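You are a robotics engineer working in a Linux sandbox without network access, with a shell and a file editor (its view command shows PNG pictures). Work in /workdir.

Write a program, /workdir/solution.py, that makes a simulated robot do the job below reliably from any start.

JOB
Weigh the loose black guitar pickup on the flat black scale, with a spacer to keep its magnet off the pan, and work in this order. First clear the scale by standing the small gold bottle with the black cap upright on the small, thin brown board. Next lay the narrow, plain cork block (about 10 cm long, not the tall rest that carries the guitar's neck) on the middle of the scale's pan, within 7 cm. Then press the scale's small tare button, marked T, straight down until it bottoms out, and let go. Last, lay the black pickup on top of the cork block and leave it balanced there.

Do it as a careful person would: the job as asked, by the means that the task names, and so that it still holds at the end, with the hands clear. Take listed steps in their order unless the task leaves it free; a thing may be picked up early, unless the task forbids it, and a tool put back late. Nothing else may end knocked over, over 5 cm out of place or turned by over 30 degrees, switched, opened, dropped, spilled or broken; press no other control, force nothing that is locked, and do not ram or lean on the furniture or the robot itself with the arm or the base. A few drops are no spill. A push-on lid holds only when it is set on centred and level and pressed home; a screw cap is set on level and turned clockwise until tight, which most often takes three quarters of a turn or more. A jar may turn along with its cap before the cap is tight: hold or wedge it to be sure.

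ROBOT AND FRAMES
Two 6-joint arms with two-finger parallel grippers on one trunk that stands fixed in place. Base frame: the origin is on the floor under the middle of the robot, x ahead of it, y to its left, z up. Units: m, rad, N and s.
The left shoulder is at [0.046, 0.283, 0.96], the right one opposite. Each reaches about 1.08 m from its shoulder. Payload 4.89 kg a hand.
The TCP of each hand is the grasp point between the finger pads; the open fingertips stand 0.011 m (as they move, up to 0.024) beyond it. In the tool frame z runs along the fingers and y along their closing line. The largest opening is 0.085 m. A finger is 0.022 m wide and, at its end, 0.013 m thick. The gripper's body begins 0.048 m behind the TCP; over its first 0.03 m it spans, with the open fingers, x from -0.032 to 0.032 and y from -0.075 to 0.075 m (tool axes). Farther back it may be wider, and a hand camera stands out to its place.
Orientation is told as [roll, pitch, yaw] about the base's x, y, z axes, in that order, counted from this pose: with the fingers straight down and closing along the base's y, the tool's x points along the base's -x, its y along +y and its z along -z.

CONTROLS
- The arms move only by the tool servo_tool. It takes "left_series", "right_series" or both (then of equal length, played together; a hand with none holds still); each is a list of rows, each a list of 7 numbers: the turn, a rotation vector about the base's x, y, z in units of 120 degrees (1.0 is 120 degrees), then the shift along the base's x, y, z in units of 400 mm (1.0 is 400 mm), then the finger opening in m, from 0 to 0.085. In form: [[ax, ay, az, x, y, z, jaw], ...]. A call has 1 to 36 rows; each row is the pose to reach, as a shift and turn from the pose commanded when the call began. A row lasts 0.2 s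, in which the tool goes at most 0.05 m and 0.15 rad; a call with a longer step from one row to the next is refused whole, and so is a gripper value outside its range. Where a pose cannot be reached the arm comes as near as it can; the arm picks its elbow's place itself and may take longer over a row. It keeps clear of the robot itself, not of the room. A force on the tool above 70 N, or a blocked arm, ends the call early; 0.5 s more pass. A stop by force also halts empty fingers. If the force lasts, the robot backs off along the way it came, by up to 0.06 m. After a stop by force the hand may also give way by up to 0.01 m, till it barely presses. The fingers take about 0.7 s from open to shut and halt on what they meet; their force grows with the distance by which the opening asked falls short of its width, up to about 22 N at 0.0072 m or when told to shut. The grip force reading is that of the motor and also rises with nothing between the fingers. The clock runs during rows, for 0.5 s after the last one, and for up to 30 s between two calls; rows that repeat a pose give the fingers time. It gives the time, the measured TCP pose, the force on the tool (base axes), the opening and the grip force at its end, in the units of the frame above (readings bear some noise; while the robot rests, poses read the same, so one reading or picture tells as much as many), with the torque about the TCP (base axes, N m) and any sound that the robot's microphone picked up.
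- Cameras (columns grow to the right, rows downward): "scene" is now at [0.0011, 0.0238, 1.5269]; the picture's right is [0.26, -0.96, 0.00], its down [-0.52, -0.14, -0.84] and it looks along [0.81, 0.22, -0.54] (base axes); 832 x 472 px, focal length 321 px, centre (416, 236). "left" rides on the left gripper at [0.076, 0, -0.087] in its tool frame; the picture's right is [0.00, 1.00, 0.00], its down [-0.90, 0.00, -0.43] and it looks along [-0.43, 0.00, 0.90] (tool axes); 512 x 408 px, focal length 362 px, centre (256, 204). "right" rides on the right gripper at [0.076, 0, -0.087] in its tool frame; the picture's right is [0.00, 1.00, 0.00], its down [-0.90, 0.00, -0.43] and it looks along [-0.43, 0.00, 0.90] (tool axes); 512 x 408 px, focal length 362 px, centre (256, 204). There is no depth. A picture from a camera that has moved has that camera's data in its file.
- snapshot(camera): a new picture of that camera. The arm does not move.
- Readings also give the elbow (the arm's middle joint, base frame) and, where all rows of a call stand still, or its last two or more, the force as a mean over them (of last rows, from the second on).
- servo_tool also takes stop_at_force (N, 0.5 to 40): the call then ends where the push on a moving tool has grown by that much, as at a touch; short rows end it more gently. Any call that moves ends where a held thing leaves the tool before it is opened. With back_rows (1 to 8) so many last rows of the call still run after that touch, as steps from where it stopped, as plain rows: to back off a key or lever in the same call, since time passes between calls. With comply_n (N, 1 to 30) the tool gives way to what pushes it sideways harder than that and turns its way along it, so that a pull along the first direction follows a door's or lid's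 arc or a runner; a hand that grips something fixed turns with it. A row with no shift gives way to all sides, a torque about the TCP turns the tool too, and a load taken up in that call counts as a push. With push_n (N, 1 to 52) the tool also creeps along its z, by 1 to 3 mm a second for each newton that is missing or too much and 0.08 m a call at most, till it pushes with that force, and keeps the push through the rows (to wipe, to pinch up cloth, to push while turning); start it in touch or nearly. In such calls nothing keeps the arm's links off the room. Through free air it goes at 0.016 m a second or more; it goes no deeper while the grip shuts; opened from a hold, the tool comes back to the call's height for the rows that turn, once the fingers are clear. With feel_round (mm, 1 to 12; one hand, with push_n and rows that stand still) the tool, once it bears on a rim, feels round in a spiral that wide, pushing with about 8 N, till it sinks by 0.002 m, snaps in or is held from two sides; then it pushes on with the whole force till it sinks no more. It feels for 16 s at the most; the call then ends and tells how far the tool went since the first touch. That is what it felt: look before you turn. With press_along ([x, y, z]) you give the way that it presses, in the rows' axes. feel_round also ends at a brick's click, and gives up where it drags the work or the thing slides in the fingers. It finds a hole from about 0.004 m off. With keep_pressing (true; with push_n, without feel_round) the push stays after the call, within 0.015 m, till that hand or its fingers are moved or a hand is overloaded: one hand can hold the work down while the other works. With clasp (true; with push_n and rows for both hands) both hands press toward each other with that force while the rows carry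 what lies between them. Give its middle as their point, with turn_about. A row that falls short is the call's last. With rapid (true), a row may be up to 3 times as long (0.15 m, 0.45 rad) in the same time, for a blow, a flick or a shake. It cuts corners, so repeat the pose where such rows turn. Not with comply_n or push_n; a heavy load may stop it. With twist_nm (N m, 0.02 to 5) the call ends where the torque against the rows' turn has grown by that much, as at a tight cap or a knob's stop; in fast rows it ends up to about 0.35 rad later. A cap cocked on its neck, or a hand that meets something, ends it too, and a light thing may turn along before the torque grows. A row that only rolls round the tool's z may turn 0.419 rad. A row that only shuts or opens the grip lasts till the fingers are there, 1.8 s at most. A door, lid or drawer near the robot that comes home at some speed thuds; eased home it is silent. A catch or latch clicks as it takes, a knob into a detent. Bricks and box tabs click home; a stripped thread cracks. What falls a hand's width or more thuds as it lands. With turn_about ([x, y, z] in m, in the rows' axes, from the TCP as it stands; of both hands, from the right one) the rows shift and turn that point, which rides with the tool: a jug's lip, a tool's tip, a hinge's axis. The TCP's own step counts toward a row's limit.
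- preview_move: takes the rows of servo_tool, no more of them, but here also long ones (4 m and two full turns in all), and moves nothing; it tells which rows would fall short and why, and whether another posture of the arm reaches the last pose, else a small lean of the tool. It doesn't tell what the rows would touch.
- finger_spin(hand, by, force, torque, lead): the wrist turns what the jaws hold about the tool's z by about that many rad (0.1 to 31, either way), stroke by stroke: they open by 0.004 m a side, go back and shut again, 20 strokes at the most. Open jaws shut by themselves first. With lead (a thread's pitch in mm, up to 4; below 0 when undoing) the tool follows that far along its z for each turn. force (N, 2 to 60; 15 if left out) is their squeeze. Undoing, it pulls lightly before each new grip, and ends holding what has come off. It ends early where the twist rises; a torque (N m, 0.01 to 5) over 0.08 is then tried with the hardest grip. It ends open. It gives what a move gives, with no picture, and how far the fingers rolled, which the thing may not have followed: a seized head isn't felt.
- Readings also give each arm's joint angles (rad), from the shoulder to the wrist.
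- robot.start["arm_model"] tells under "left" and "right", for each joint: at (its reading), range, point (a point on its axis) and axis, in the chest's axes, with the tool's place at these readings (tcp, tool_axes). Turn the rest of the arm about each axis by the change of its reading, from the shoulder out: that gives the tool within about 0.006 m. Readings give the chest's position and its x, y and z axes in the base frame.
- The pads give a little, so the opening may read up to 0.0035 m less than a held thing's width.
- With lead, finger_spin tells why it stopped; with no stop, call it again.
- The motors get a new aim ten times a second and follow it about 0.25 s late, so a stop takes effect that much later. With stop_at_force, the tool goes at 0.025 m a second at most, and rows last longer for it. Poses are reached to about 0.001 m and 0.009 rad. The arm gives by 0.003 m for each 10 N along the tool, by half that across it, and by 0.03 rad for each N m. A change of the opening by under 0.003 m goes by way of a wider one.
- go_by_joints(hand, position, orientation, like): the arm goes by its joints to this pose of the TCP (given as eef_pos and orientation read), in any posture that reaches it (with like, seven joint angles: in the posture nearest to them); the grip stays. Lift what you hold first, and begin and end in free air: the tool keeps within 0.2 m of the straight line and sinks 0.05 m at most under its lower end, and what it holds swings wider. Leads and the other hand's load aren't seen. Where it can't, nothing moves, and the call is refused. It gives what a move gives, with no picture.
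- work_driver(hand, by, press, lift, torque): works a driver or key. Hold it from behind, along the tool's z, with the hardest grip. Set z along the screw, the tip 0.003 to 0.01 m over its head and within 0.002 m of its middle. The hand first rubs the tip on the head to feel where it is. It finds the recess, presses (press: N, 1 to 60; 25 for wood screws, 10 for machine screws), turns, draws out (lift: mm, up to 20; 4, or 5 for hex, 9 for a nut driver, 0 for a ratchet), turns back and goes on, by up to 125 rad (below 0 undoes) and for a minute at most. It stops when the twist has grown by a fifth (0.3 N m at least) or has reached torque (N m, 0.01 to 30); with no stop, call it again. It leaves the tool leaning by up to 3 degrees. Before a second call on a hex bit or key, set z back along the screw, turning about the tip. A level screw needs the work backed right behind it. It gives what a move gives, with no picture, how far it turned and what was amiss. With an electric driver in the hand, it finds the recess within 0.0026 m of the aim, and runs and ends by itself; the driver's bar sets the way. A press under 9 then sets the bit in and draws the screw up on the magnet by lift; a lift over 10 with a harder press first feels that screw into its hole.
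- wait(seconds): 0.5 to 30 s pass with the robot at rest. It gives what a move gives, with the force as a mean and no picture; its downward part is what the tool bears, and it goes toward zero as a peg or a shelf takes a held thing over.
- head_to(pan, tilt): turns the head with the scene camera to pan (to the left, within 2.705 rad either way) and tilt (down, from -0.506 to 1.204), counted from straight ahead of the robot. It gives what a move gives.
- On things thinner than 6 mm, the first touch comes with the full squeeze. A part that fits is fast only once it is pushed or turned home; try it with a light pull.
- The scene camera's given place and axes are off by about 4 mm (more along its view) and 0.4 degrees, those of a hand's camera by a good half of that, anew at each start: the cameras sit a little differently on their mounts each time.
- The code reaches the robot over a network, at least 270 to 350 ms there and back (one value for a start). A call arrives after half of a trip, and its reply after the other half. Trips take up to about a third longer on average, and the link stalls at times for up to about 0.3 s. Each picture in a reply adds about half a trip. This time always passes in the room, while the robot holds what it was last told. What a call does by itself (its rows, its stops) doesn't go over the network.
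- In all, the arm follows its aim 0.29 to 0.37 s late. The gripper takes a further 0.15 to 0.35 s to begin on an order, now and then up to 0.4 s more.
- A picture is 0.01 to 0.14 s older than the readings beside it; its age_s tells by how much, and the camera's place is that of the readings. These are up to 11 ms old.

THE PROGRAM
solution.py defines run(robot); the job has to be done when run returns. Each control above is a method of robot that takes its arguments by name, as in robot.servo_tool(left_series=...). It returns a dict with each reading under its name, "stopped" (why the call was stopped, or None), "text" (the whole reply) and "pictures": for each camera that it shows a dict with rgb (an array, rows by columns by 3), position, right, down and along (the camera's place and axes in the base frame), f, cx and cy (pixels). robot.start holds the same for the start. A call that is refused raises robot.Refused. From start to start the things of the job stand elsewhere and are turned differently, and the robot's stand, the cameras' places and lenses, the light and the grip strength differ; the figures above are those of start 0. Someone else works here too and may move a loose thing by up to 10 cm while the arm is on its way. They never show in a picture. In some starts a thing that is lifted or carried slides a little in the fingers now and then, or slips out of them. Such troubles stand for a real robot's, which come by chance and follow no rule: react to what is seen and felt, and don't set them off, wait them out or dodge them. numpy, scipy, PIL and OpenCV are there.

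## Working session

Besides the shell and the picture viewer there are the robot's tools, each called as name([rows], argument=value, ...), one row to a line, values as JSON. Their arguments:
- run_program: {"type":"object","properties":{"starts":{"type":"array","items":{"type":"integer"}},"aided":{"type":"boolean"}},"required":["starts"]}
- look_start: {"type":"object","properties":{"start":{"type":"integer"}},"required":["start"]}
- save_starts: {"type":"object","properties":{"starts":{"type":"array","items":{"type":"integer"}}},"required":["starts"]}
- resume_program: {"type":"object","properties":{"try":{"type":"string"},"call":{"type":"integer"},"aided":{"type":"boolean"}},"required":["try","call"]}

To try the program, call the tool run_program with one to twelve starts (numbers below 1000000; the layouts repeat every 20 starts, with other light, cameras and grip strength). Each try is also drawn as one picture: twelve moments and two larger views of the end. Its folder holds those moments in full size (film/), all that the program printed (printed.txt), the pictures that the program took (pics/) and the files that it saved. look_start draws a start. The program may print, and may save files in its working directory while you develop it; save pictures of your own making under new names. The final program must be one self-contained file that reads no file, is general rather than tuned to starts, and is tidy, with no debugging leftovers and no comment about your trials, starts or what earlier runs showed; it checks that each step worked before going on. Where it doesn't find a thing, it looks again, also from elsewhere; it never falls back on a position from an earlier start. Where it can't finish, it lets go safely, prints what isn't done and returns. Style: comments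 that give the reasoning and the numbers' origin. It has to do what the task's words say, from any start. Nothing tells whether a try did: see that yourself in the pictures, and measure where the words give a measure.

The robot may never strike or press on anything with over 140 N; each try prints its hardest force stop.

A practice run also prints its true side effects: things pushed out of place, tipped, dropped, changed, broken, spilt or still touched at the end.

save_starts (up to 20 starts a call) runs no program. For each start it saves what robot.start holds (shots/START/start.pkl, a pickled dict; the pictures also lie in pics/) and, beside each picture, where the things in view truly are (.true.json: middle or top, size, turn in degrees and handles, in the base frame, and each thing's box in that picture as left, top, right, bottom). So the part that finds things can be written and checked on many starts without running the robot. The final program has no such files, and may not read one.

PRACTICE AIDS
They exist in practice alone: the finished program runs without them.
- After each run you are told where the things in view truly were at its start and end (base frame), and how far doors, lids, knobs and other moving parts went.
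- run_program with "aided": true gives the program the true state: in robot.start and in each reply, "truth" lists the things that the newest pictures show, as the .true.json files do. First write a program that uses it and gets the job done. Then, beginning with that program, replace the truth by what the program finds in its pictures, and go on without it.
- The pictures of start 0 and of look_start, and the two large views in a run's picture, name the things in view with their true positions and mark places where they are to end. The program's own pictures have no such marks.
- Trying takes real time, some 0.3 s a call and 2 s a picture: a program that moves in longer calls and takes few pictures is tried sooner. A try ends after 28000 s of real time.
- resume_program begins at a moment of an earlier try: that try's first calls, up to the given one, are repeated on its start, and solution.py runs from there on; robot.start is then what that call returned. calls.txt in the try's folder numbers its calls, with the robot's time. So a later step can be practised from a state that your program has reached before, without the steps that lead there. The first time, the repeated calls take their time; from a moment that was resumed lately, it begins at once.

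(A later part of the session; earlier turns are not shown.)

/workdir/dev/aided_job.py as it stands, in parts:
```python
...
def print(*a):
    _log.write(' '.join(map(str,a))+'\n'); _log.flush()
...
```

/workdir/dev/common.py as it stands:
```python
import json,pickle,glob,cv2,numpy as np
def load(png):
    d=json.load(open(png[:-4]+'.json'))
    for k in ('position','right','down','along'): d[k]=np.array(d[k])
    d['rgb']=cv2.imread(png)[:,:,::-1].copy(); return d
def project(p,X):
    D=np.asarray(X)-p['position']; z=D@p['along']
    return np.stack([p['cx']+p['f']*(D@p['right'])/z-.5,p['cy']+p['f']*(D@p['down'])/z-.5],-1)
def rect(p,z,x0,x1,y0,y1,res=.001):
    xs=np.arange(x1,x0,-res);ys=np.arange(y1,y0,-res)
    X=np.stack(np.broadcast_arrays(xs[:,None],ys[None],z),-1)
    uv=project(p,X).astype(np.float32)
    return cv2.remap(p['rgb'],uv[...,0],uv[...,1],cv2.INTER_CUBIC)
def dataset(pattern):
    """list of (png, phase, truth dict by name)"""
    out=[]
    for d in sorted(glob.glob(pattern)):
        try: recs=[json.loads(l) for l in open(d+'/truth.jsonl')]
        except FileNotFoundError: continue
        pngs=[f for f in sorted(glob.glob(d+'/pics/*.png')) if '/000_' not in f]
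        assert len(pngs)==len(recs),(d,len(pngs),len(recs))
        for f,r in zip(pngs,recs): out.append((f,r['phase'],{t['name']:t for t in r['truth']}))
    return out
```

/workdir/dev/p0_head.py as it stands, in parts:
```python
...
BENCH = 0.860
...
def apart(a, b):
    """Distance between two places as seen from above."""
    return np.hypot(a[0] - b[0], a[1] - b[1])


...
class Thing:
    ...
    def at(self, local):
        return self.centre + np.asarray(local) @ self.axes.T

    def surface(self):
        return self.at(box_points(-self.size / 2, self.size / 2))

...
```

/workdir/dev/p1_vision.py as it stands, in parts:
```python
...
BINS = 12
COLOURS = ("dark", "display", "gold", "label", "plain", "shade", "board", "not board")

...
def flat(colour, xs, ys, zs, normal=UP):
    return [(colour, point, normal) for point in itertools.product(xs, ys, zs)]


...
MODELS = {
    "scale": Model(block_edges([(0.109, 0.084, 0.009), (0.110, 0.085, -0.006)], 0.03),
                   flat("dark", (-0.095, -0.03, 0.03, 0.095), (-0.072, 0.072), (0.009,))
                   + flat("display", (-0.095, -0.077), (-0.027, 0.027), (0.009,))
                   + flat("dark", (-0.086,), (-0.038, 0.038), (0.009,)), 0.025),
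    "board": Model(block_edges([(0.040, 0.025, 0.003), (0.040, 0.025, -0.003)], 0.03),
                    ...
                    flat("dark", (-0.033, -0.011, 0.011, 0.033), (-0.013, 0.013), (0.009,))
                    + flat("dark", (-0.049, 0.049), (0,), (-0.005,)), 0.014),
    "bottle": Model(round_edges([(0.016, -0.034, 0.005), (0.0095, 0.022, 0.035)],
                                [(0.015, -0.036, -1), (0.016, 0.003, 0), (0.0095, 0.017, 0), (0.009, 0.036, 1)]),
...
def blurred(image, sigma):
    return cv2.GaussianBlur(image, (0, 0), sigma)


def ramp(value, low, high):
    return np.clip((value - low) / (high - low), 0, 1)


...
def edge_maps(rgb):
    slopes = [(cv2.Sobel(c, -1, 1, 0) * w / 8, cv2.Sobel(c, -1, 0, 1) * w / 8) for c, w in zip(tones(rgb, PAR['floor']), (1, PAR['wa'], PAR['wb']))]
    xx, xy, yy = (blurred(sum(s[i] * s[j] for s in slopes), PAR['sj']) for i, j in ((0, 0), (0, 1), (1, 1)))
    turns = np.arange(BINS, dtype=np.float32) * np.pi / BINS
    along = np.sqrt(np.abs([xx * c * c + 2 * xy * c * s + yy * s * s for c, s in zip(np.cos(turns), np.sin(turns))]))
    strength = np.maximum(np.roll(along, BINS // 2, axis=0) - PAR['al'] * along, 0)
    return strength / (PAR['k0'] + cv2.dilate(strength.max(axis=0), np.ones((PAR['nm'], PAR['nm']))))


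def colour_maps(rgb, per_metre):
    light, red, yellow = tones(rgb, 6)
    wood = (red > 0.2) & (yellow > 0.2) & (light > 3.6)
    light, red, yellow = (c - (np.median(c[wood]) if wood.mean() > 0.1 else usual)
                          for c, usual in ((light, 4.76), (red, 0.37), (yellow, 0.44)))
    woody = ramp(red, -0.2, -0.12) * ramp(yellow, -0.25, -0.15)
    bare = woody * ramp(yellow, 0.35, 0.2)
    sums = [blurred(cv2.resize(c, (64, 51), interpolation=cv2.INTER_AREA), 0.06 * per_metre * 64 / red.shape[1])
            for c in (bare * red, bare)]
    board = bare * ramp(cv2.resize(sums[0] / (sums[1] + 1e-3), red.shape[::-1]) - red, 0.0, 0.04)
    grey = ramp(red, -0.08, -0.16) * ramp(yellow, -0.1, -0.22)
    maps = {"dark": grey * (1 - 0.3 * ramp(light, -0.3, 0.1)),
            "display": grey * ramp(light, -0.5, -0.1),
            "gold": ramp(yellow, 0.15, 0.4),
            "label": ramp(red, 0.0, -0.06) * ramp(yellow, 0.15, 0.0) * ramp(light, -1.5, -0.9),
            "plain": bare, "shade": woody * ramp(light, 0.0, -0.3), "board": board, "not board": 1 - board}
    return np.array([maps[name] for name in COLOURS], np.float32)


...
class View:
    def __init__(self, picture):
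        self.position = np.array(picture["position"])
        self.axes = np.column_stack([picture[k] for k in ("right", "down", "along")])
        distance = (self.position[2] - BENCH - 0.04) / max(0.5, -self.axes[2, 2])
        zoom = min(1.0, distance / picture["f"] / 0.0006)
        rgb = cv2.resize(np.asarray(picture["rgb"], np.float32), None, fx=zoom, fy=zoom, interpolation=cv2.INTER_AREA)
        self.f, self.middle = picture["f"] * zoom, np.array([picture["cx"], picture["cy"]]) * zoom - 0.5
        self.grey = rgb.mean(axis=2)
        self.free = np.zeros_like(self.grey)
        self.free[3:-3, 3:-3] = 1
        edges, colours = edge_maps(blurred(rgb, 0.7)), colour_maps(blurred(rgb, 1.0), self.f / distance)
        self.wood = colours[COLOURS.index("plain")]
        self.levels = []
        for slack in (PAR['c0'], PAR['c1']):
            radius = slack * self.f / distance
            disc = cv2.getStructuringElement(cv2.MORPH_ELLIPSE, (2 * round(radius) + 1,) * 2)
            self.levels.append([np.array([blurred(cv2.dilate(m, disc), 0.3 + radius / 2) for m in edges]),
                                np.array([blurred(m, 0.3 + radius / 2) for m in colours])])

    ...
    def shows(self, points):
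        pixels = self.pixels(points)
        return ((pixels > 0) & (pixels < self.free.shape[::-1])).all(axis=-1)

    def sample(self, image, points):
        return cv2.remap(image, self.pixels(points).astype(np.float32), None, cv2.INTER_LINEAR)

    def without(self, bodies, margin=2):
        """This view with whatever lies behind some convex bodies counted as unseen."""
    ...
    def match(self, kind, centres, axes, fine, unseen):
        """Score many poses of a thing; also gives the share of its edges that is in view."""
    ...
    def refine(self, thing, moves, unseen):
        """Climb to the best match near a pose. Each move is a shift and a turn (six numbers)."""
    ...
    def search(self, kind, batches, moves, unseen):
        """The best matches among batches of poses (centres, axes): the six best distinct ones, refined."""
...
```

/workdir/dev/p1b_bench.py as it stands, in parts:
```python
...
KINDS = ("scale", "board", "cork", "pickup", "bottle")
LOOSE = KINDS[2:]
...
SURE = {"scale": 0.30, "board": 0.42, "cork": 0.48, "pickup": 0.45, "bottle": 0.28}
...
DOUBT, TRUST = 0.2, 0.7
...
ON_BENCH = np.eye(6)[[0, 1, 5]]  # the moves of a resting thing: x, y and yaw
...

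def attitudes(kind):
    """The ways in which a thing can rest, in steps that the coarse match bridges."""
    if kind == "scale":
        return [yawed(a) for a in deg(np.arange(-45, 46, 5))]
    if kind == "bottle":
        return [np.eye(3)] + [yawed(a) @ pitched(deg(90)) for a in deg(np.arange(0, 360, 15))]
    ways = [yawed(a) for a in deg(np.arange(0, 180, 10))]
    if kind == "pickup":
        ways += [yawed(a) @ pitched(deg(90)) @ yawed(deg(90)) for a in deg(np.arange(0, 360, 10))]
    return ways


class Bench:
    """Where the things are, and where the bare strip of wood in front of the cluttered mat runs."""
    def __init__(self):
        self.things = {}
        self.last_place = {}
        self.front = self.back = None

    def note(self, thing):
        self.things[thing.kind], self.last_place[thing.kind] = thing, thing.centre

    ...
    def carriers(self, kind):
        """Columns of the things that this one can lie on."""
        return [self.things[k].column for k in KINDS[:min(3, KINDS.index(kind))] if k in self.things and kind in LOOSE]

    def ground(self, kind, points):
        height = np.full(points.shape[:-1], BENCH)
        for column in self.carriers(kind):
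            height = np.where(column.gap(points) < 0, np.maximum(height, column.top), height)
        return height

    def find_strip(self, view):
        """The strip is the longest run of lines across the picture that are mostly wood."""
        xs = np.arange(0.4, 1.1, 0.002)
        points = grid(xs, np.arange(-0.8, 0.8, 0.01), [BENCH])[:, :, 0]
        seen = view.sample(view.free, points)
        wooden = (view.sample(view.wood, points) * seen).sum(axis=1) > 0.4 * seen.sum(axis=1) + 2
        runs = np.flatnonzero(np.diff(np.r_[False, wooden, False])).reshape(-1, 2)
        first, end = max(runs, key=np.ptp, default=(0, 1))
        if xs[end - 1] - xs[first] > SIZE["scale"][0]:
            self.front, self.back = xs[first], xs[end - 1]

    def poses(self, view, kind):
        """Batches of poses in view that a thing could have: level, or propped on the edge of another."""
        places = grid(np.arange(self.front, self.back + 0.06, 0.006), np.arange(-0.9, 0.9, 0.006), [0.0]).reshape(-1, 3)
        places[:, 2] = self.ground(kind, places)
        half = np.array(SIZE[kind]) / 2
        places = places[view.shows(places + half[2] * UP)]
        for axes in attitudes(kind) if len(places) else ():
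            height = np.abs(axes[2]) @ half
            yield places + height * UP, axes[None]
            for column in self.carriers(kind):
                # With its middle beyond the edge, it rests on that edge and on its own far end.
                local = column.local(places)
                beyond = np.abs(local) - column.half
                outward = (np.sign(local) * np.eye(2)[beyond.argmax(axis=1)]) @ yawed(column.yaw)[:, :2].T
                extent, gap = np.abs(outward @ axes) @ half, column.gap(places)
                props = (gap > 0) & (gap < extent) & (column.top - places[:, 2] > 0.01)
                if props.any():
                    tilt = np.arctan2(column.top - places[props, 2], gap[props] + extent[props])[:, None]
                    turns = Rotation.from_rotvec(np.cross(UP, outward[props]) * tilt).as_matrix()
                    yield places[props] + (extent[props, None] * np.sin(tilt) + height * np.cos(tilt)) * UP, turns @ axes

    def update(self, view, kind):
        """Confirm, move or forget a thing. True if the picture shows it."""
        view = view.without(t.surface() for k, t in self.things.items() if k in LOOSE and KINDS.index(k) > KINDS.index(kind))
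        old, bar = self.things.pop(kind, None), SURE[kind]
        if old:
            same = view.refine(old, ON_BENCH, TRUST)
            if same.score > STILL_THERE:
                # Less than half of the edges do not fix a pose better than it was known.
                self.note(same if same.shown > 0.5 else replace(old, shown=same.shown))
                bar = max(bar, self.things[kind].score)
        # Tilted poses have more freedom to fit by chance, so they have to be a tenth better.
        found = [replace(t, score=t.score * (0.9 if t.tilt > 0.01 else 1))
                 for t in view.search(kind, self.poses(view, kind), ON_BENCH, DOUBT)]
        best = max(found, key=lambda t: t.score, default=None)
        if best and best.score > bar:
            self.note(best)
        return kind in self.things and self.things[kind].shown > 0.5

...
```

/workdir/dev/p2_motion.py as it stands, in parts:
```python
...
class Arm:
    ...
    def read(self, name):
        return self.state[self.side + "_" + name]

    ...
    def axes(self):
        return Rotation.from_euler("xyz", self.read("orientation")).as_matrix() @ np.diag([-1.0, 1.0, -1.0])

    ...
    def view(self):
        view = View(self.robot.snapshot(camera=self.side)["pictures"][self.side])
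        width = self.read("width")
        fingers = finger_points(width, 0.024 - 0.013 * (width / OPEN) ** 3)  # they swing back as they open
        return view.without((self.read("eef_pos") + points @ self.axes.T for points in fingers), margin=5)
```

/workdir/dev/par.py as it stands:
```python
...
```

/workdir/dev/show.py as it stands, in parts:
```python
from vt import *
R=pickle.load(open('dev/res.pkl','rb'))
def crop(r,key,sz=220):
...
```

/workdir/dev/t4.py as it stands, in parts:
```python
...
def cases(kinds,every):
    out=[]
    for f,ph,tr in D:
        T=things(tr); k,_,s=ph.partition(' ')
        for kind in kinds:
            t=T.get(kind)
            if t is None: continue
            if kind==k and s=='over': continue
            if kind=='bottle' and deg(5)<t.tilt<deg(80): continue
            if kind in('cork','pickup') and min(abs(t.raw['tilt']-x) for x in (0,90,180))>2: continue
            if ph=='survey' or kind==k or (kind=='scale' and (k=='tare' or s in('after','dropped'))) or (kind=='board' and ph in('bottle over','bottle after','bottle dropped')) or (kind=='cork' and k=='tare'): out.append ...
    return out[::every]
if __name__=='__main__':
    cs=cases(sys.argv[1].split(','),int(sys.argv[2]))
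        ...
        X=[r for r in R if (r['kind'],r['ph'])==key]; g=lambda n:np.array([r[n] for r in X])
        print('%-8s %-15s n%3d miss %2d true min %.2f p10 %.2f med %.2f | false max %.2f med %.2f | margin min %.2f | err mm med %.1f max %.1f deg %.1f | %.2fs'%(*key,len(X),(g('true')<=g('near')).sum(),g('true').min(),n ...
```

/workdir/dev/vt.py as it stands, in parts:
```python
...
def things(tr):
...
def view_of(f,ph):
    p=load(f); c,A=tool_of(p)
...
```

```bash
            if self.bench.front is None:
                self.look_at(np.array([x, -0.05]), 0.34)
        if self.bench.front is None:
            raise GiveUp("the bench was not found")
        for y in (-0.35, 0.35):
            self.look_at(np.array([(self.bench.front + self.bench.back) / 2, y]), 0.34)

    def need(self, kind):
        """Seek a thing that is not known: around its last place first, then along the bench."""
        middle = (self.bench.front + self.bench.back) / 2
        last = self.bench.last_place.get(kind, np.array([middle, 0.0]))
        along = sorted(np.arange(-0.6, 0.61, 0.2), key=lambda y: abs(y - last[1]))
        stations = [(last, 0.26, 0), (last, 0.2, 0.7), (last, 0.2, -0.7)]
        stations += [(np.array([middle, y]), 0.3, 0) for y in along]
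        stations += [(np.array([middle, y + 0.1]), 0.2, 0.4) for y in along]
        for place, height, heading in stations:
            if kind not in self.things:
                self.look_at(place, height, heading)
        if kind not in self.things:
            raise GiveUp(f"the {kind} was not found")
        return self.things[kind]

    # -- the state of the job

    def goal(self, kind):
        base = self.things[BASE[kind]]
        if kind == "bottle":
            return Goal(base.at([0, 0, base.size[2] / 2]), HEADINGS, UP)
        if kind == "cork":
            return Goal(base.at(PAN_MIDDLE), base.yaw + deg([PAR['cy'], PAR['cy'] + 180]), UP)
        return Goal(base.at([0, 0, base.size[2] / 2]), base.yaw + deg([0, 180]), UP)

    def rests(self, kind):
        """Whether a thing was last seen level and well within its place."""
        if kind not in self.things or BASE[kind] not in self.things:
            return False
        thing, goal = self.things[kind], self.goal(kind)
        along, across, _ = np.abs((thing.centre - goal.point) @ self.things[BASE[kind]].axes)
        # The bottle's whole foot is on the board, the cork is within 4 cm of the 7 allowed,
        # and the pickup's middle is at least 8 mm inside the cork's edges.
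        limit = {"bottle": (0.024, 0.009), "cork": (0.028, 0.028), "pickup": (0.025, 0.010)}[kind]
        return along < limit[0] and across < limit[1] and abs(thing.foot - goal.point[2]) < 0.004 and thing.tilt < deg(5)

    def open_steps(self):
        return [step for step in STEPS if not (self.tared if step == "tare" else self.rests(step))]

    # -- moving a thing

    def grasp(self, kind, goal, grasp):
        """Take a thing, looking again just before: someone may have moved it. True if it is held."""
        for _ in range(3):
            arm, thing = self.use(grasp.arm), self.things[kind]
            arm.opening = grasp.opening
            arm.travel(raised(grasp.q, thing.top + TIP + 0.017 - grasp.q[2]))
            self.bench.update(arm.view(), kind)
            if kind not in self.things:
                return False
            if self.things[kind].off(thing) < 0.006:
                break
            grasp = self.planner.plan(self.things[kind], goal, self.planner.grasps(self.things[kind]))
            if not grasp:
                return False
        else:
            return False
        q = grasp.q + [*(self.things[kind].centre - thing.centre), 0, 0]
        if kind != "bottle" or thing.fallen:
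            q[3] += wrap(self.things[kind].yaw - thing.yaw, np.pi)
        thing, above = self.things[kind], pose([*q[:2], arm.q[2]], *q[3:])
        # 4 N is well over the force reading's noise and harms nothing.
        arm.go(above, q, step=0.01, stop_at_force=4)
        arrived = np.linalg.norm(arm.q[:3] - q[:3]) < 0.005
        if arrived:
            there = arm.view().refine(thing, ON_BENCH, TRUST)
            if there.score > STILL_THERE and abs(arm.fingers(0) - grasp.width) < 0.005:
                self.held = in_hand(there if there.shown > 0.5 else thing, arm.q)
                self.held.centre[1] = 0  # the pads centre what they close on
                return True
            arm.fingers(grasp.opening)
        self.planner.failed.append((thing, q[3]))
        arm.go(above, step=0.02)
        return False

    def check_hold(self, view):
        """See how the held thing has slid: along the pads and about their closing line. False if it is gone."""
        arm, q = self.arm, self.arm.q
        if arm.read("width") < EMPTY:
            return False
        thing, (x, y, z) = carried(self.held, q), tool_axes(q).T
        moves = np.array([[*x, 0, 0, 0], [*z, 0, 0, 0], [0, 0, 0, *y]])
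        slides = grid(np.arange(-0.012, 0.013, 0.004), np.arange(-0.004, 0.05, 0.004)).reshape(-1, 2) @ [x, z]
        turns = Rotation.from_rotvec(np.outer(deg(np.arange(-30, 31, 10)), y)).as_matrix()
        same = view.match(thing.kind, thing.centre[None], thing.axes[None], True, TRUST)[0][0]
        found = view.search(thing.kind, ((thing.centre + slides, turn @ thing.axes[None]) for turn in turns), moves, TRUST)
        best = max(found, key=lambda t: t.score)
        if best.score > PAR['gain'] * same and best.score > STILL_THERE and best.off(thing) > 0.003:
            self.held = in_hand(best, q)
        self.bench.note(carried(self.held, q))
        return best.score > STILL_THERE

    def carry(self, width, goal, base):
        """Carry the held thing until it hangs over the goal, or until the hold is lost.

        The first leg ends just short of the base, which is then still in view and cannot
        have been pushed by a thing that has slid down.
        """
        arm, kind = self.arm, self.held.kind
        for leg in range(5):
            _, end = self.planner.placing(arm, arm.q, self.held, width, goal)
            if end is None or leg and apart(end, arm.q) < 0.003 and np.abs(end - arm.q)[3:].max() < deg(3):
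                return
            route = self.planner.route(arm, self.held, width, end)
            if leg == 0 and base:
                column = self.things[base].column
                route = list(itertools.takewhile(
                    lambda q: column.gap(carried(self.held, q).surface()).min() > 0.01, route)) or route
            arm.go(*route, step=0.016)
            view = arm.view()
            if not self.check_hold(view):
                return
            if base:
                known = self.things[base]
                if not self.bench.update(view, base) or self.things[base].off(known) < 0.008:
                    self.bench.note(known)  # this close view is partial: only a plain shift counts
                goal = self.goal(kind)

    def set_down(self):
        """Lower the held thing until it bears on something, let go and rise."""
        arm, thing = self.arm, carried(self.held, self.arm.q)
        if arm.read("width") > EMPTY:
            arm.go(raised(arm.q, BENCH - 0.005 - thing.foot), step=0.006, stop_at_force=3)
        thing, self.held, width = carried(self.held, arm.q), None, arm.read("width")
        if width > EMPTY:
            arm.fingers(width + 0.006)  # gently at first, so that it settles between the pads
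            arm.fingers(width + 0.024)
        arm.go(arm.drawn_in(raised(arm.q, 0.07)), step=0.02)
        # Where it has come to rest is for the next picture to tell.
        self.bench.last_place[thing.kind] = thing.centre
        self.things.pop(thing.kind, None)
        if width > EMPTY:
            thing.centre[2] += self.bench.ground(thing.kind, thing.centre) - thing.foot
            self.bench.note(replace(thing, score=0))

    def transfer(self, kind, goal, grasp, base=None):
        if self.grasp(kind, goal, grasp):
            self.carry(grasp.width, goal, base)
            self.set_down()

    def lay_aside(self, thing, grasps, onward=None):
        """Lay a thing on a free spot; with an onward goal, so turned that it can be taken there. False if there is no way."""
        for spot, turn in itertools.product(self.planner.free_spots(thing), deg([0, 45, -45, 90, -90, 135, -135, 180])):
            goal = Goal(spot, [thing.yaw + turn], thing.axes[2])
            grasp = self.planner.plan(thing, goal, grasps)
            laid = Thing(thing.kind, spot + (thing.centre[2] - thing.foot) * UP, yawed(turn) @ thing.axes)
            if grasp and (not onward or self.planner.plan(laid, onward, self.planner.grasps(laid))):
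                self.transfer(thing.kind, goal, grasp)
                return True
        return False

    def nudge(self, thing):
        """Draw a thing out of a tight place with the shut fingertips, or tip a pickup back onto its base."""
        on_edge = thing.kind == "pickup" and thing.fallen
        shift = -0.04 * thing.axes[:, 2] * [1, 1, 0] if on_edge else self.planner.way_out(thing)
        if shift is None:
            raise GiveUp(f"there is no room to take the {thing.kind}")
        arm = self.arm_for(thing.centre)
        q = pose([*thing.centre[:2], thing.top + TIP + 0.01], arm.posture(pose(thing.centre, 0))[0])
        arm.travel(raised(q, 0.03))
        arm.fingers(0)
        if not arm.go(q, pose(thing.centre + TIP * UP, q[3]), step=0.006, stop_at_force=3):
            # A steady 5 N lets the rubber tips drag any of these things, the heaviest of which weighs 1.2 N.
            arm.go(arm.q + [*shift, 0, 0], step=0.005, **({} if on_edge else {"push_n": 5}))
        arm.go(arm.drawn_in(raised(arm.q, 0.06)), step=0.02)
        self.bench.last_place[thing.kind] = self.things.pop(thing.kind).centre + shift

    def bring(self, kind):
        """One try at putting a thing in its place, or at least at making that possible."""
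        self.need(BASE[kind])
        self.look_at(self.need(kind).centre)
        if kind not in self.things or BASE[kind] not in self.things or self.rests(kind):
            return
        thing, goal = self.things[kind], self.goal(kind)
        grasps = self.planner.grasps(thing)
        grasp = self.planner.plan(thing, goal, grasps)
        if grasp:
            self.transfer(kind, goal, grasp, BASE[kind])
        elif not (grasps and self.lay_aside(thing, grasps, goal)):
            self.nudge(thing)
        self.look_at(self.bench.last_place[kind])

    def tare(self):
        """Press the button with the cork alone on the pan; the click and the display tell whether it took."""
        scale, pickup = self.need("scale"), self.need("pickup")
        if scale.column.gap(pickup.surface()).min() < 0 and pickup.top > BENCH + pickup.size[2] + 0.003:
            if not self.lay_aside(pickup, self.planner.grasps(pickup)):
                self.nudge(pickup)
            self.look_at(self.bench.last_place["pickup"])
            return
        self.look_at(scale.at(DISPLAY / 2))
        if not self.rests("cork"):
            return
        arm, scale = self.arm, self.things["scale"]
        touch = pose(scale.at(BUTTON) + TIP * UP, scale.yaw)
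        arm.travel(raised(touch, 0.04))
        arm.fingers(0)
        arm.go(raised(touch, 0.012))
        # The button's spring takes some 13 N, so at 25 N it has bottomed out. The arm gives by
        # 7.5 mm under that force, hence the aim well below the button.
        bottomed = not arm.go(raised(touch, -0.014), step=0.002, stop_at_force=25)
        clicked = "click" in arm.state["text"]
        arm.go(raised(touch, 0.04), step=0.02)
        zero = self.look_at(scale.at(DISPLAY / 2)).reads_zero(self.things.get("scale", scale))
        self.tared = bottomed and (clicked if zero is None else zero)

    def run(self):
        self.survey()
        for _ in range(24):  # four rounds do when all goes well
            if not self.open_steps():
                # The board is out of sight from the scale: see that the first step still holds.
                self.look_at(self.things["bottle"].centre)
                if not self.open_steps():
                    return
            step = self.open_steps()[0]
            if step == "tare":
                self.tare()
            else:
                self.bring(step)
                self.tared &= step != "cork"
        if self.open_steps():
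            raise GiveUp("too many tries")

    def clear_hands(self):
        if self.held:
            self.set_down()
        self.park(self.arm)


def run(robot):
    job = Job(robot)
    try:
        job.run()
    except (GiveUp, robot.Refused) as reason:
        print(f"Stopped: {reason}. Not done: {'; '.join(STEPS[step] for step in job.open_steps())}.")
    else:
        print("Done: bottle on the board, cork on the pan, scale tared, pickup on the cork.")
    finally:
        job.clear_hands()
E
python3 - <<'E'
s=open('/workdir/dev/p1_vision.py').read()
s=s.replace("        self.levels = []\n","        self.wood = colours[COLOURS.index(\"plain\")]\n        self.levels = []\n")
open('/workdir/dev/p1_vision.py','w').write(s)
s=open('/workdir/dev/vt.py').read()
s=s.replace("('p0_head.py','p1_vision.py','p2_motion.py')","('p0_head.py','p1_vision.py','p1b_bench.py','p2_motion.py','p3_plan.py','p4_job.py')")
s=s[:s.index('PAR=dict')]+"exec(open('dev/par.py').read()); PAR.update(eval(os.environ.get('PAR','{}')))"+s[s.index("\nexec(compile"):]
a=s.index('def finger_pts'); b=s.index('def opening_of')
s=s[:a]+s[b:]
s=s.replace("return p,View(p,[c+x@A.T for x in finger_pts(opening_of(ph))])","w=opening_of(ph); return p,View(p).without([c+x@A.T for x in finger_points(w,0.024-0.013*(w/OPEN)**3)],5)")
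s=s.replace('m.edge[0]','m.edge_points')
s=s.replace("        if k=='pickup':","        if k=='cork' and t['tilt']<45 or k=='pickup' and t['tilt']>3: pass\n        if k=='pickup':")
open('/workdir/dev/vt.py','w').write(s)
s=open('/workdir/dev/show.py').read().replace('m.edge[0]','m.edge_points').replace('m.edge[2]','m.one_face').replace('m.edge[3]','m.other_face').replace('m.drawn','m.crease')
open('/workdir/dev/show.py','w').write(s)
open('/workdir/dev/par.py','w').write("PAR=dict(floor=15,wa=4,wb=1.5,sj=.7,al=1.5,k0=.02,nm=5,c0=.0035,c1=.001,front=2,cy=90,gain=1.15)\n")
E
cat > dev/t7.py <<'E'
from vt import *
D=dataset('runs/003_*')+dataset('runs/004_*')
# display + strip + in-hand
out=[]
for f,ph,tr in D:
    if ph.startswith('tare'):
        p,v=view_of(f,ph); out.append((ph[5],v.reads_zero(things(tr)['scale'])))
print(' '.join('%s%s'%(a,{True:'0',False:'x',None:'?'}[b]) for a,b in out))
out=[]
for f,ph,tr in D:
    if ph=='survey' and 'right' in f and abs(load(f)['position'][1])<.1:
        p,v=view_of(f,ph); b=Bench(); t0=time.time(); b.update_all(v); T=things(tr); x=T['scale'].centre[0]
        print(f[5:16],b.front and '%.3f %.3f'%(b.front-x,b.back-x),' '.join('%s %.2f %.0f'%(k,t.score,1000*t.off(T[k])) for k,t in b.things.items()),'%.1fs'%(time.time()-t0))
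E
python3 dev/t7.py
```

```text
bx a0 bx a0 b0 a0 bx a0 bx a0 b0 a0 bx a0 bx a0 bx a0 bx a0 bx a0 bx a0 bx a0 b0 a0 bx a0 bx a0 bx a0 bx a0 bx a0 bx a0 bx a0 bx a0 b0 a0 bx a0
003_start0/ -0.132 0.128 scale 0.81 2 pickup 0.47 1 bottle 0.44 2 5.6s
003_start1/ -0.136 0.126 scale 0.81 1 pickup 0.70 2 bottle 0.36 1 7.5s
003_start10 -0.140 0.092 scale 0.78 3 cork 0.71 4 bottle 0.50 4 8.5s
003_start11 -0.134 0.126 scale 0.87 4 bottle 0.55 4 6.6s
003_start2/ -0.134 0.126 scale 0.81 1 cork 0.67 3 pickup 0.55 3 bottle 0.51 2 6.9s
003_start3/ -0.130 0.128 scale 0.77 5 cork 0.68 4 bottle 0.46 2 6.0s
003_start4/ -0.134 0.124 scale 0.79 2 bottle 0.43 1 4.9s
003_start5/ -0.130 0.124 scale 0.86 3 cork 0.68 5 pickup 0.66 3 bottle 0.54 4 5.0s
003_start6/ -0.130 0.128 scale 0.79 5 cork 0.65 4 pickup 0.49 355 bottle 0.55 1 5.6s
003_start7/ -0.134 0.124 scale 0.82 1 cork 0.67 3 bottle 0.44 2 5.8s
003_start8/ -0.132 0.128 scale 0.83 3 cork 0.78 2 bottle 0.46 2 5.3s
003_start9/ -0.134 0.126 scale 0.81 4 board 0.57 6 cork 0.75 4 bottle 0.56 4 5.8s
004_start12 -0.136 0.128 scale 0.86 0 pickup 0.67 2 bottle 0.42 2 5.4s
004_start13 -0.130 0.126 scale 0.78 4 pickup 0.47 439 bottle 0.43 2 5.3s
004_start14 -0.138 0.098 scale 0.82 4 bottle 0.48 3 5.1s
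004_start15 -0.128 0.128 scale 0.86 2 cork 0.69 3 bottle 0.55 1 6.3s
004_start16 -0.130 0.124 scale 0.81 2 cork 0.65 4 bottle 0.55 2 5.9s
004_start17 -0.128 0.130 scale 0.83 2 bottle 0.48 3 6.7s
004_start18 -0.130 0.130 scale 0.87 2 pickup 0.46 409 bottle 0.58 2 5.1s
004_start19 -0.140 0.122 scale 0.83 5 bottle 0.48 6 7.0s
004_start23 -0.136 0.126 scale 0.81 4 cork 0.74 5 bottle 0.49 3 5.4s
004_start26 -0.134 0.126 scale 0.81 1 cork 0.66 2 bottle 0.53 3 5.4s
004_start29 -0.134 0.128 scale 0.80 3 board 0.63 2 cork 0.72 1 bottle 0.49 3 5.2s
004_start30 -0.136 0.096 scale 0.79 5 cork 0.74 4 bottle 0.49 5 5.6s
```

```bash
cd /workdir && python3 - <<'E'
s=open('dev/p1b_bench.py').read()
s=s.replace("> 0.4 * seen.sum(axis=1) + 2","> 0.15 * seen.sum(axis=1) + 1")
s=s.replace("that are mostly wood","that have wood on them")
s=s.replace('''def attitudes(kind):
    """The ways in which a thing can rest, in steps that the coarse match bridges."""''','''def attitudes(kind, handled):
    """The ways in which a thing can rest, in steps that the coarse match bridges."""''')
s=s.replace('''    if kind == "pickup":
        ways''','''    if kind == "pickup" and handled:  # after a fall it may stand on its long side
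        ways''')
s=s.replace("attitudes(kind) if len(places)","attitudes(kind, kind in self.handled) if len(places)")
s=s.replace("        self.last_place = {}\n","        self.last_place = {}\n        self.handled = set()\n")
s=s.replace("            for column in self.carriers(kind):\n                # With","            for column in self.carriers(kind) if kind in self.handled else ():\n                # With")
a=s.index("        # Tilted poses have"); b=s.index("        return kind in self.things and")
s=s[:a]+'''        if bar < SURE[kind] + 0.18:  # else nothing could fit much better
            # Tilted poses have more freedom to fit by chance, so they have to be a tenth better.
            found = [replace(t, score=t.score * (0.9 if t.tilt > 0.01 else 1))
                     for t in view.search(kind, self.poses(view, kind), ON_BENCH, DOUBT)]
            best = max(found, key=lambda t: t.score, default=None)
            if best and best.score > bar:
                self.note(best)
'''+s[b:]
open('dev/p1b_bench.py','w').write(s)
s=open('dev/p4_job.py').read()
s=s.replace("        self.things.pop(thing.kind, None)\n        if width","        self.bench.handled.add(thing.kind)\n        self.things.pop(thing.kind, None)\n        if width")
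open('dev/p4_job.py','w').write(s)
E
cat > dev/t8.py <<'E'
# pickup: true vs false scores in overview pictures, with all attitudes
from vt import *
from multiprocessing import Pool
cv2.setNumThreads(1)
D=dataset('runs/003_*')+dataset('runs/004_*')
KIND=sys.argv[1]
def job(a):
    f,ph,tr=a; T=things(tr); p,v=view_of(f,ph); b=Bench(); x=T['scale'].centre[0]; b.front,b.back=x-.132,x+.126; b.handled=set(KINDS) if 'dropped' in ph or 'after' in ph else set()
    for k in T:
        if k!=KIND: b.note(T[k])
    t=T[KIND]
    v=v.without(o.surface() for k,o in b.things.items() if k in LOOSE and KINDS.index(k)>KINDS.index(KIND))
    res=sorted([replace(g,score=g.score*(.9 if g.tilt>.01 else 1)) for g in v.search(KIND,b.poses(v,KIND),ON_BENCH,DOUBT)],key=lambda g:-g.score)
    shown=v.match(KIND,t.centre[None],t.axes[None],True,DOUBT)[1][0]
    good=[g for g in res if apart(g.centre,t.centre)<.012]; bad=[g for g in res if apart(g.centre,t.centre)>.035]
    pk=lambda g:(g[0].kind,g[0].centre,g[0].axes) if g else None
    return dict(f=f,ph=ph,kind=KIND,true=good[0].score if good else 0,false=bad[0].score if bad else 0,res=pk(good or res) if shown>.9 else None,bad=pk(bad),e=(0,0),shown=shown)
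if __name__=='__main__':
    k=KIND
    cs=[d for d in D if d[1]=='survey' or d[1] in (k+' dropped',k+' after',k+' hover','bottle dropped' if k=='board' else '')][::int(sys.argv[2])]
    with Pool(2) as P: R=P.map(job,cs,2)
    pickle.dump(R,open('dev/res.pkl','wb'))
    tr=np.sort([r['true'] for r in R if r['shown']>.9]); fa=np.sort([r['false'] for r in R])[::-1]
    print(k,len(tr),'true',np.round(tr[:10],2),'med %.2f'%np.median(tr),'| false',np.round(fa[:8],2),'med %.2f'%np.median(fa))
E
time python3 dev/t8.py pickup 1; python3 dev/show.py pickup:bad pickup:res; cp dev/m1.png dev/m2.png; python3 dev/t8.py cork 1;  python3 dev/show.py cork:bad cork:res; python3 -c "
import cv2,numpy as np; cv2.imwrite('dev/m1.png',np.vstack([cv2.imread('dev/m2.png'),cv2.imread('dev/m1.png')]))"
```

```text
pickup 103 true [0.   0.   0.   0.   0.35 0.48 0.5  0.51 0.51 0.51] med 0.70 | false [0.47 0.46 0.46 0.45 0.44 0.43 0.43 0.43] med 0.32
cork 97 true [0.47 0.57 0.59 0.59 0.61 0.63 0.64 0.64 0.65 0.65] med 0.75 | false [0.53 0.51 0.47 0.45 0.42 0.41 0.39 0.38] med 0.28
real	1m22.030s
user	2m35.184s
sys	0m2.524s
```

View /workdir/dev/m1.png

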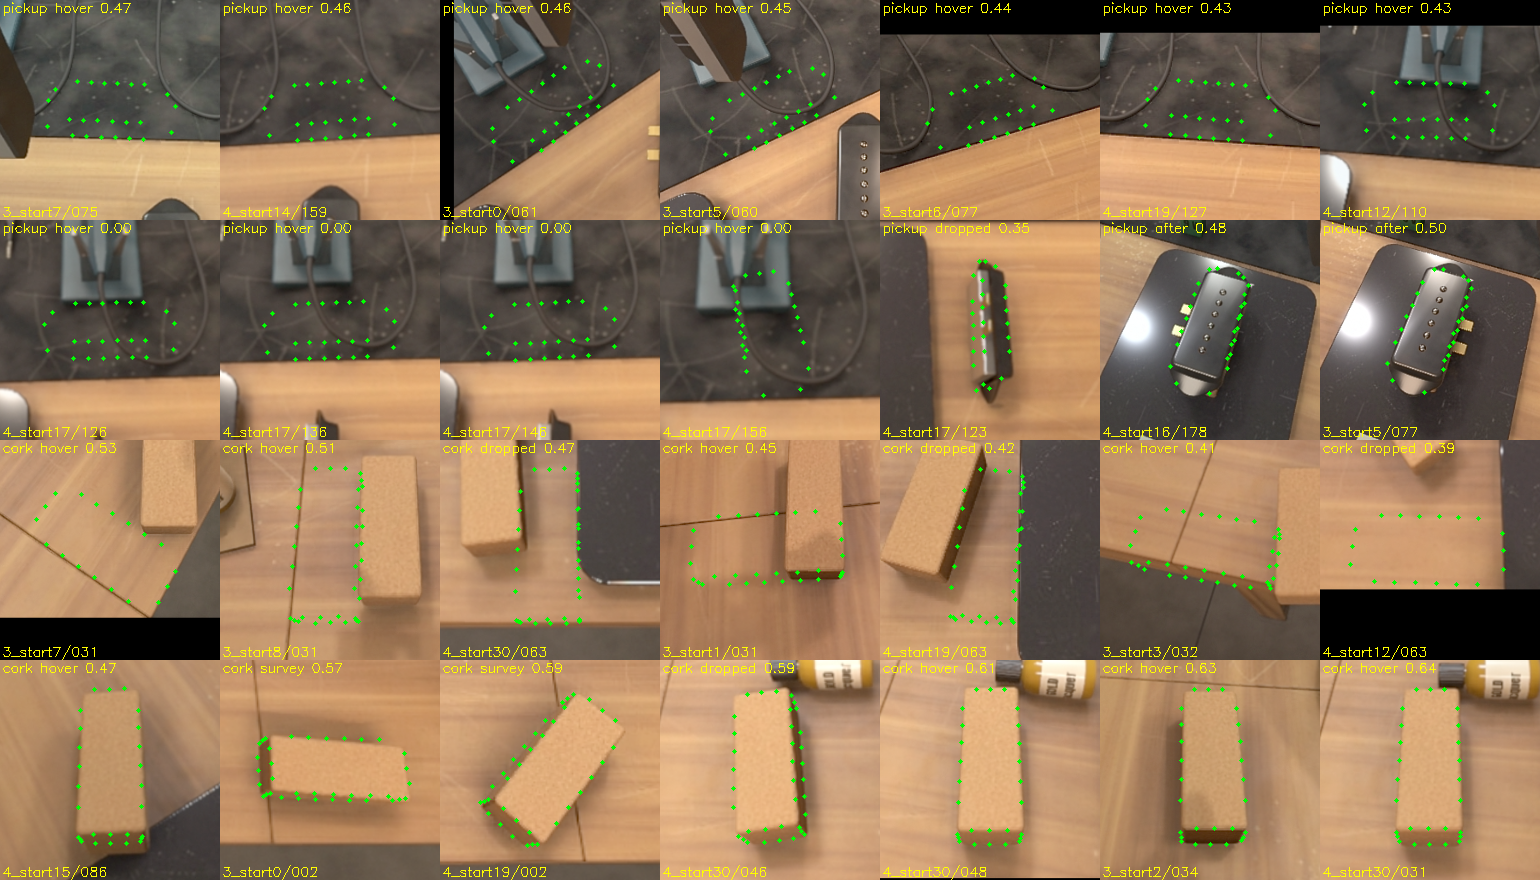

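```bash
cd /workdir && python3 - <<'E'
s=open('dev/p1_vision.py').read()
s=s.replace('"board", "not board")','"board", "not board", "dot")')
s=s.replace('''+ flat("dark", (-0.049, 0.049), (0,), (-0.005,)), 0.014),''','''+ flat("dark", (-0.049, 0.049), (0,), (-0.005,))
                    + flat("dot", np.linspace(-0.026, 0.026, 6), (0,), (0.010,)), 0.014),''')
s=s.replace('''    return strength / (PAR['k0'] + cv2.dilate(strength.max(axis=0), np.ones((PAR['nm'], PAR['nm']))))''','''    strength = np.maximum(strength - PAR['sub'], 0)
    return strength / (PAR['k0'] + cv2.dilate(strength.max(axis=0), np.ones((PAR['nm'], PAR['nm'])))), along.min(axis=0)''')
s=s.replace("def colour_maps(rgb, per_metre):","def colour_maps(rgb, edges, corners, per_metre):")
s=s.replace('''"plain": bare, "shade"''','''"plain": bare * ramp(blurred(edges.max(axis=0), 2), PAR['p1'], PAR['p0']), "dot": ramp(cv2.dilate(corners, np.ones((3, 3))), PAR['d0'], PAR['d1']), "shade"''')
s=s.replace("    return np.array([maps[name] for name in COLOURS], np.float32)","    return np.array([maps[name] for name in COLOURS], np.float32), bare")
s=s.replace("        edges, colours = edge_maps(blurred(rgb, 0.7)), colour_maps(blurred(rgb, 1.0), self.f / distance)\n        self.wood = colours[COLOURS.index(\"plain\")]\n","        edges, corners = edge_maps(blurred(rgb, 0.7))\n        colours, self.wood = colour_maps(blurred(rgb, 1.0), edges, corners, self.f / distance)\n")
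open('dev/p1_vision.py','w').write(s)
E
echo "PAR.update(sub=0,p0=.2,p1=.5,d0=.005,d1=.03)" >> dev/par.py
cat > dev/t9.py <<'E'
from vt import *
D=dataset('runs/003_*')+dataset('runs/004_*')
A={}
for f,ph,tr in D[::2]:
    if not(ph=='survey' or ph.split()[-1] in('hover','dropped','after','pre')): continue
    T=things(tr); p,v=view_of(f,ph); dist=(v.position[2]-.9)/max(.5,-v.axes[2,2]); zoom=v.f/p['f']
    rgb=cv2.resize(p['rgb'].astype(np.float32),None,fx=zoom,fy=zoom,interpolation=cv2.INTER_AREA); e,c=edge_maps(blurred(rgb,.7)); g=blurred(e.max(0),2); c=cv2.dilate(c,np.ones((3,3)))
    def add(n,im,P):
        if v.shows(P).all() and v.sample(v.free,P[None]).min()>.9: A.setdefault(n+(' far' if ph=='survey' else ''),[]).append(v.sample(im,P[None]).mean())
    x=T['scale'].centre[0]; rng=np.random.default_rng(0)
    for k,n,im,col in(('cork','cork top',g,'plain'),('pickup','poles',c,'dot')):
        m=MODELS[k]; t=T[k]
        if k=='pickup' and t.raw['tilt']>3: continue
        r=v.refine(t,ON_BENCH,DOUBT); add(n,im,r.at(m.patch_points[m.colour==COLOURS.index(col)]))
    for _ in range(4):
        y=v.position[1]+rng.uniform(-.1,.1); P=np.array([x+rng.uniform(-.1,.1),y,BENCH])+rng.uniform(-.02,.02,(8,3))*[1,1,0]
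        if v.sample(v.wood,P[None]).min()>.5: add('wood',g,P)
        add('mat',c,np.array([x+.16,y,BENCH])+rng.uniform(-.02,.02,(6,3))*[1,1,0])
for k in sorted(A): print(k,len(A[k]),np.round(np.percentile(A[k],[0,5,25,50,75,95,100]),3))
E
python3 dev/t9.py
```

```text
cork top 99 [0.1   0.115 0.128 0.139 0.154 0.282 0.34 ]
cork top far 14 [0.1   0.101 0.104 0.111 0.119 0.141 0.164]
mat 473 [0.012 0.017 0.023 0.029 0.04  0.061 0.127]
mat far 144 [0.016 0.019 0.024 0.029 0.035 0.054 0.128]
poles 57 [0.078 0.095 0.123 0.153 0.174 0.2   0.22 ]
poles far 15 [0.054 0.064 0.091 0.105 0.138 0.164 0.169]
wood 252 [0.106 0.135 0.175 0.203 0.235 0.293 0.421]
wood far 93 [0.12  0.139 0.179 0.214 0.241 0.274 0.325]
```

```bash
cd /workdir && sed -i 's/g=blurred(e.max(0),2)/g=np.hypot(blurred(e[0]-e[6],3),blurred(e[3]-e[9],3))/' dev/t9.py && python3 dev/t9.py
```

```text
cork top 99 [0.027 0.033 0.04  0.045 0.052 0.157 0.228]
cork top far 14 [0.032 0.033 0.038 0.042 0.043 0.066 0.069]
mat 473 [0.012 0.017 0.023 0.029 0.04  0.061 0.127]
mat far 144 [0.016 0.019 0.024 0.029 0.035 0.054 0.128]
poles 57 [0.078 0.095 0.123 0.153 0.174 0.2   0.22 ]
poles far 15 [0.054 0.064 0.091 0.105 0.138 0.164 0.169]
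wood 252 [0.042 0.067 0.101 0.125 0.16  0.215 0.321]
wood far 93 [0.063 0.084 0.113 0.143 0.174 0.211 0.269]
```

```bash
cd /workdir && python3 - <<'E'
s=open('dev/p1_vision.py').read()
s=s.replace("ramp(blurred(edges.max(axis=0), 2), PAR['p1'], PAR['p0'])","(1 - 0.8 * ramp(grain, PAR['p0'], PAR['p1']))")
s=s.replace("    maps = {","    grain = np.hypot(blurred(edges[0] - edges[6], 3), blurred(edges[3] - edges[9], 3))\n    maps = {")
open('dev/p1_vision.py','w').write(s)
E
echo "PAR.update(sub=0,p0=.07,p1=.14,d0=.02,d1=.08)" >> dev/par.py
for P in "{}" "dict(floor=30,k0=.015)" "dict(sub=.004,k0=.012)"; do echo $P; for k in pickup cork board; do PAR="$P" python3 dev/t8.py $k 2; done; done
```

```text
{}
pickup 49 true [0.   0.   0.35 0.52 0.54 0.54 0.55 0.55 0.55 0.55] med 0.71 | false [0.39 0.37 0.36 0.35 0.34 0.33 0.33 0.32] med 0.23
cork 50 true [0.47 0.56 0.59 0.59 0.59 0.64 0.64 0.65 0.65 0.66] med 0.75 | false [0.4  0.39 0.36 0.35 0.34 0.34 0.32 0.31] med 0.22
board 15 true [0.56 0.59 0.59 0.6  0.6  0.61 0.63 0.63 0.63 0.63] med 0.63 | false [0.32 0.31 0.31 0.3  0.29 0.29 0.29 0.28] med 0.23
dict(floor=30,k0=.015)
pickup 49 true [0.   0.   0.25 0.33 0.36 0.37 0.51 0.53 0.53 0.54] med 0.70 | false [0.4  0.37 0.37 0.36 0.34 0.34 0.34 0.33] med 0.21
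cork 50 true [0.48 0.57 0.59 0.6  0.6  0.64 0.64 0.65 0.65 0.65] med 0.76 | false [0.45 0.41 0.37 0.35 0.35 0.34 0.32 0.31] med 0.22
board 15 true [0.57 0.61 0.61 0.62 0.62 0.63 0.64 0.64 0.64 0.66] med 0.64 | false [0.34 0.32 0.32 0.31 0.31 0.3  0.29 0.29] med 0.23
dict(sub=.004,k0=.012)
pickup 49 true [0.   0.   0.33 0.35 0.36 0.54 0.55 0.56 0.56 0.56] med 0.73 | false [0.39 0.37 0.36 0.35 0.34 0.33 0.33 0.32] med 0.24
cork 50 true [0.48 0.59 0.61 0.62 0.63 0.68 0.68 0.69 0.7  0.71] med 0.78 | false [0.46 0.4  0.4  0.38 0.36 0.36 0.34 0.34] med 0.22
board 15 true [0.59 0.62 0.62 0.63 0.64 0.65 0.65 0.66 0.66 0.68] med 0.66 | false [0.33 0.33 0.32 0.31 0.31 0.3  0.29 0.29] med 0.23
```

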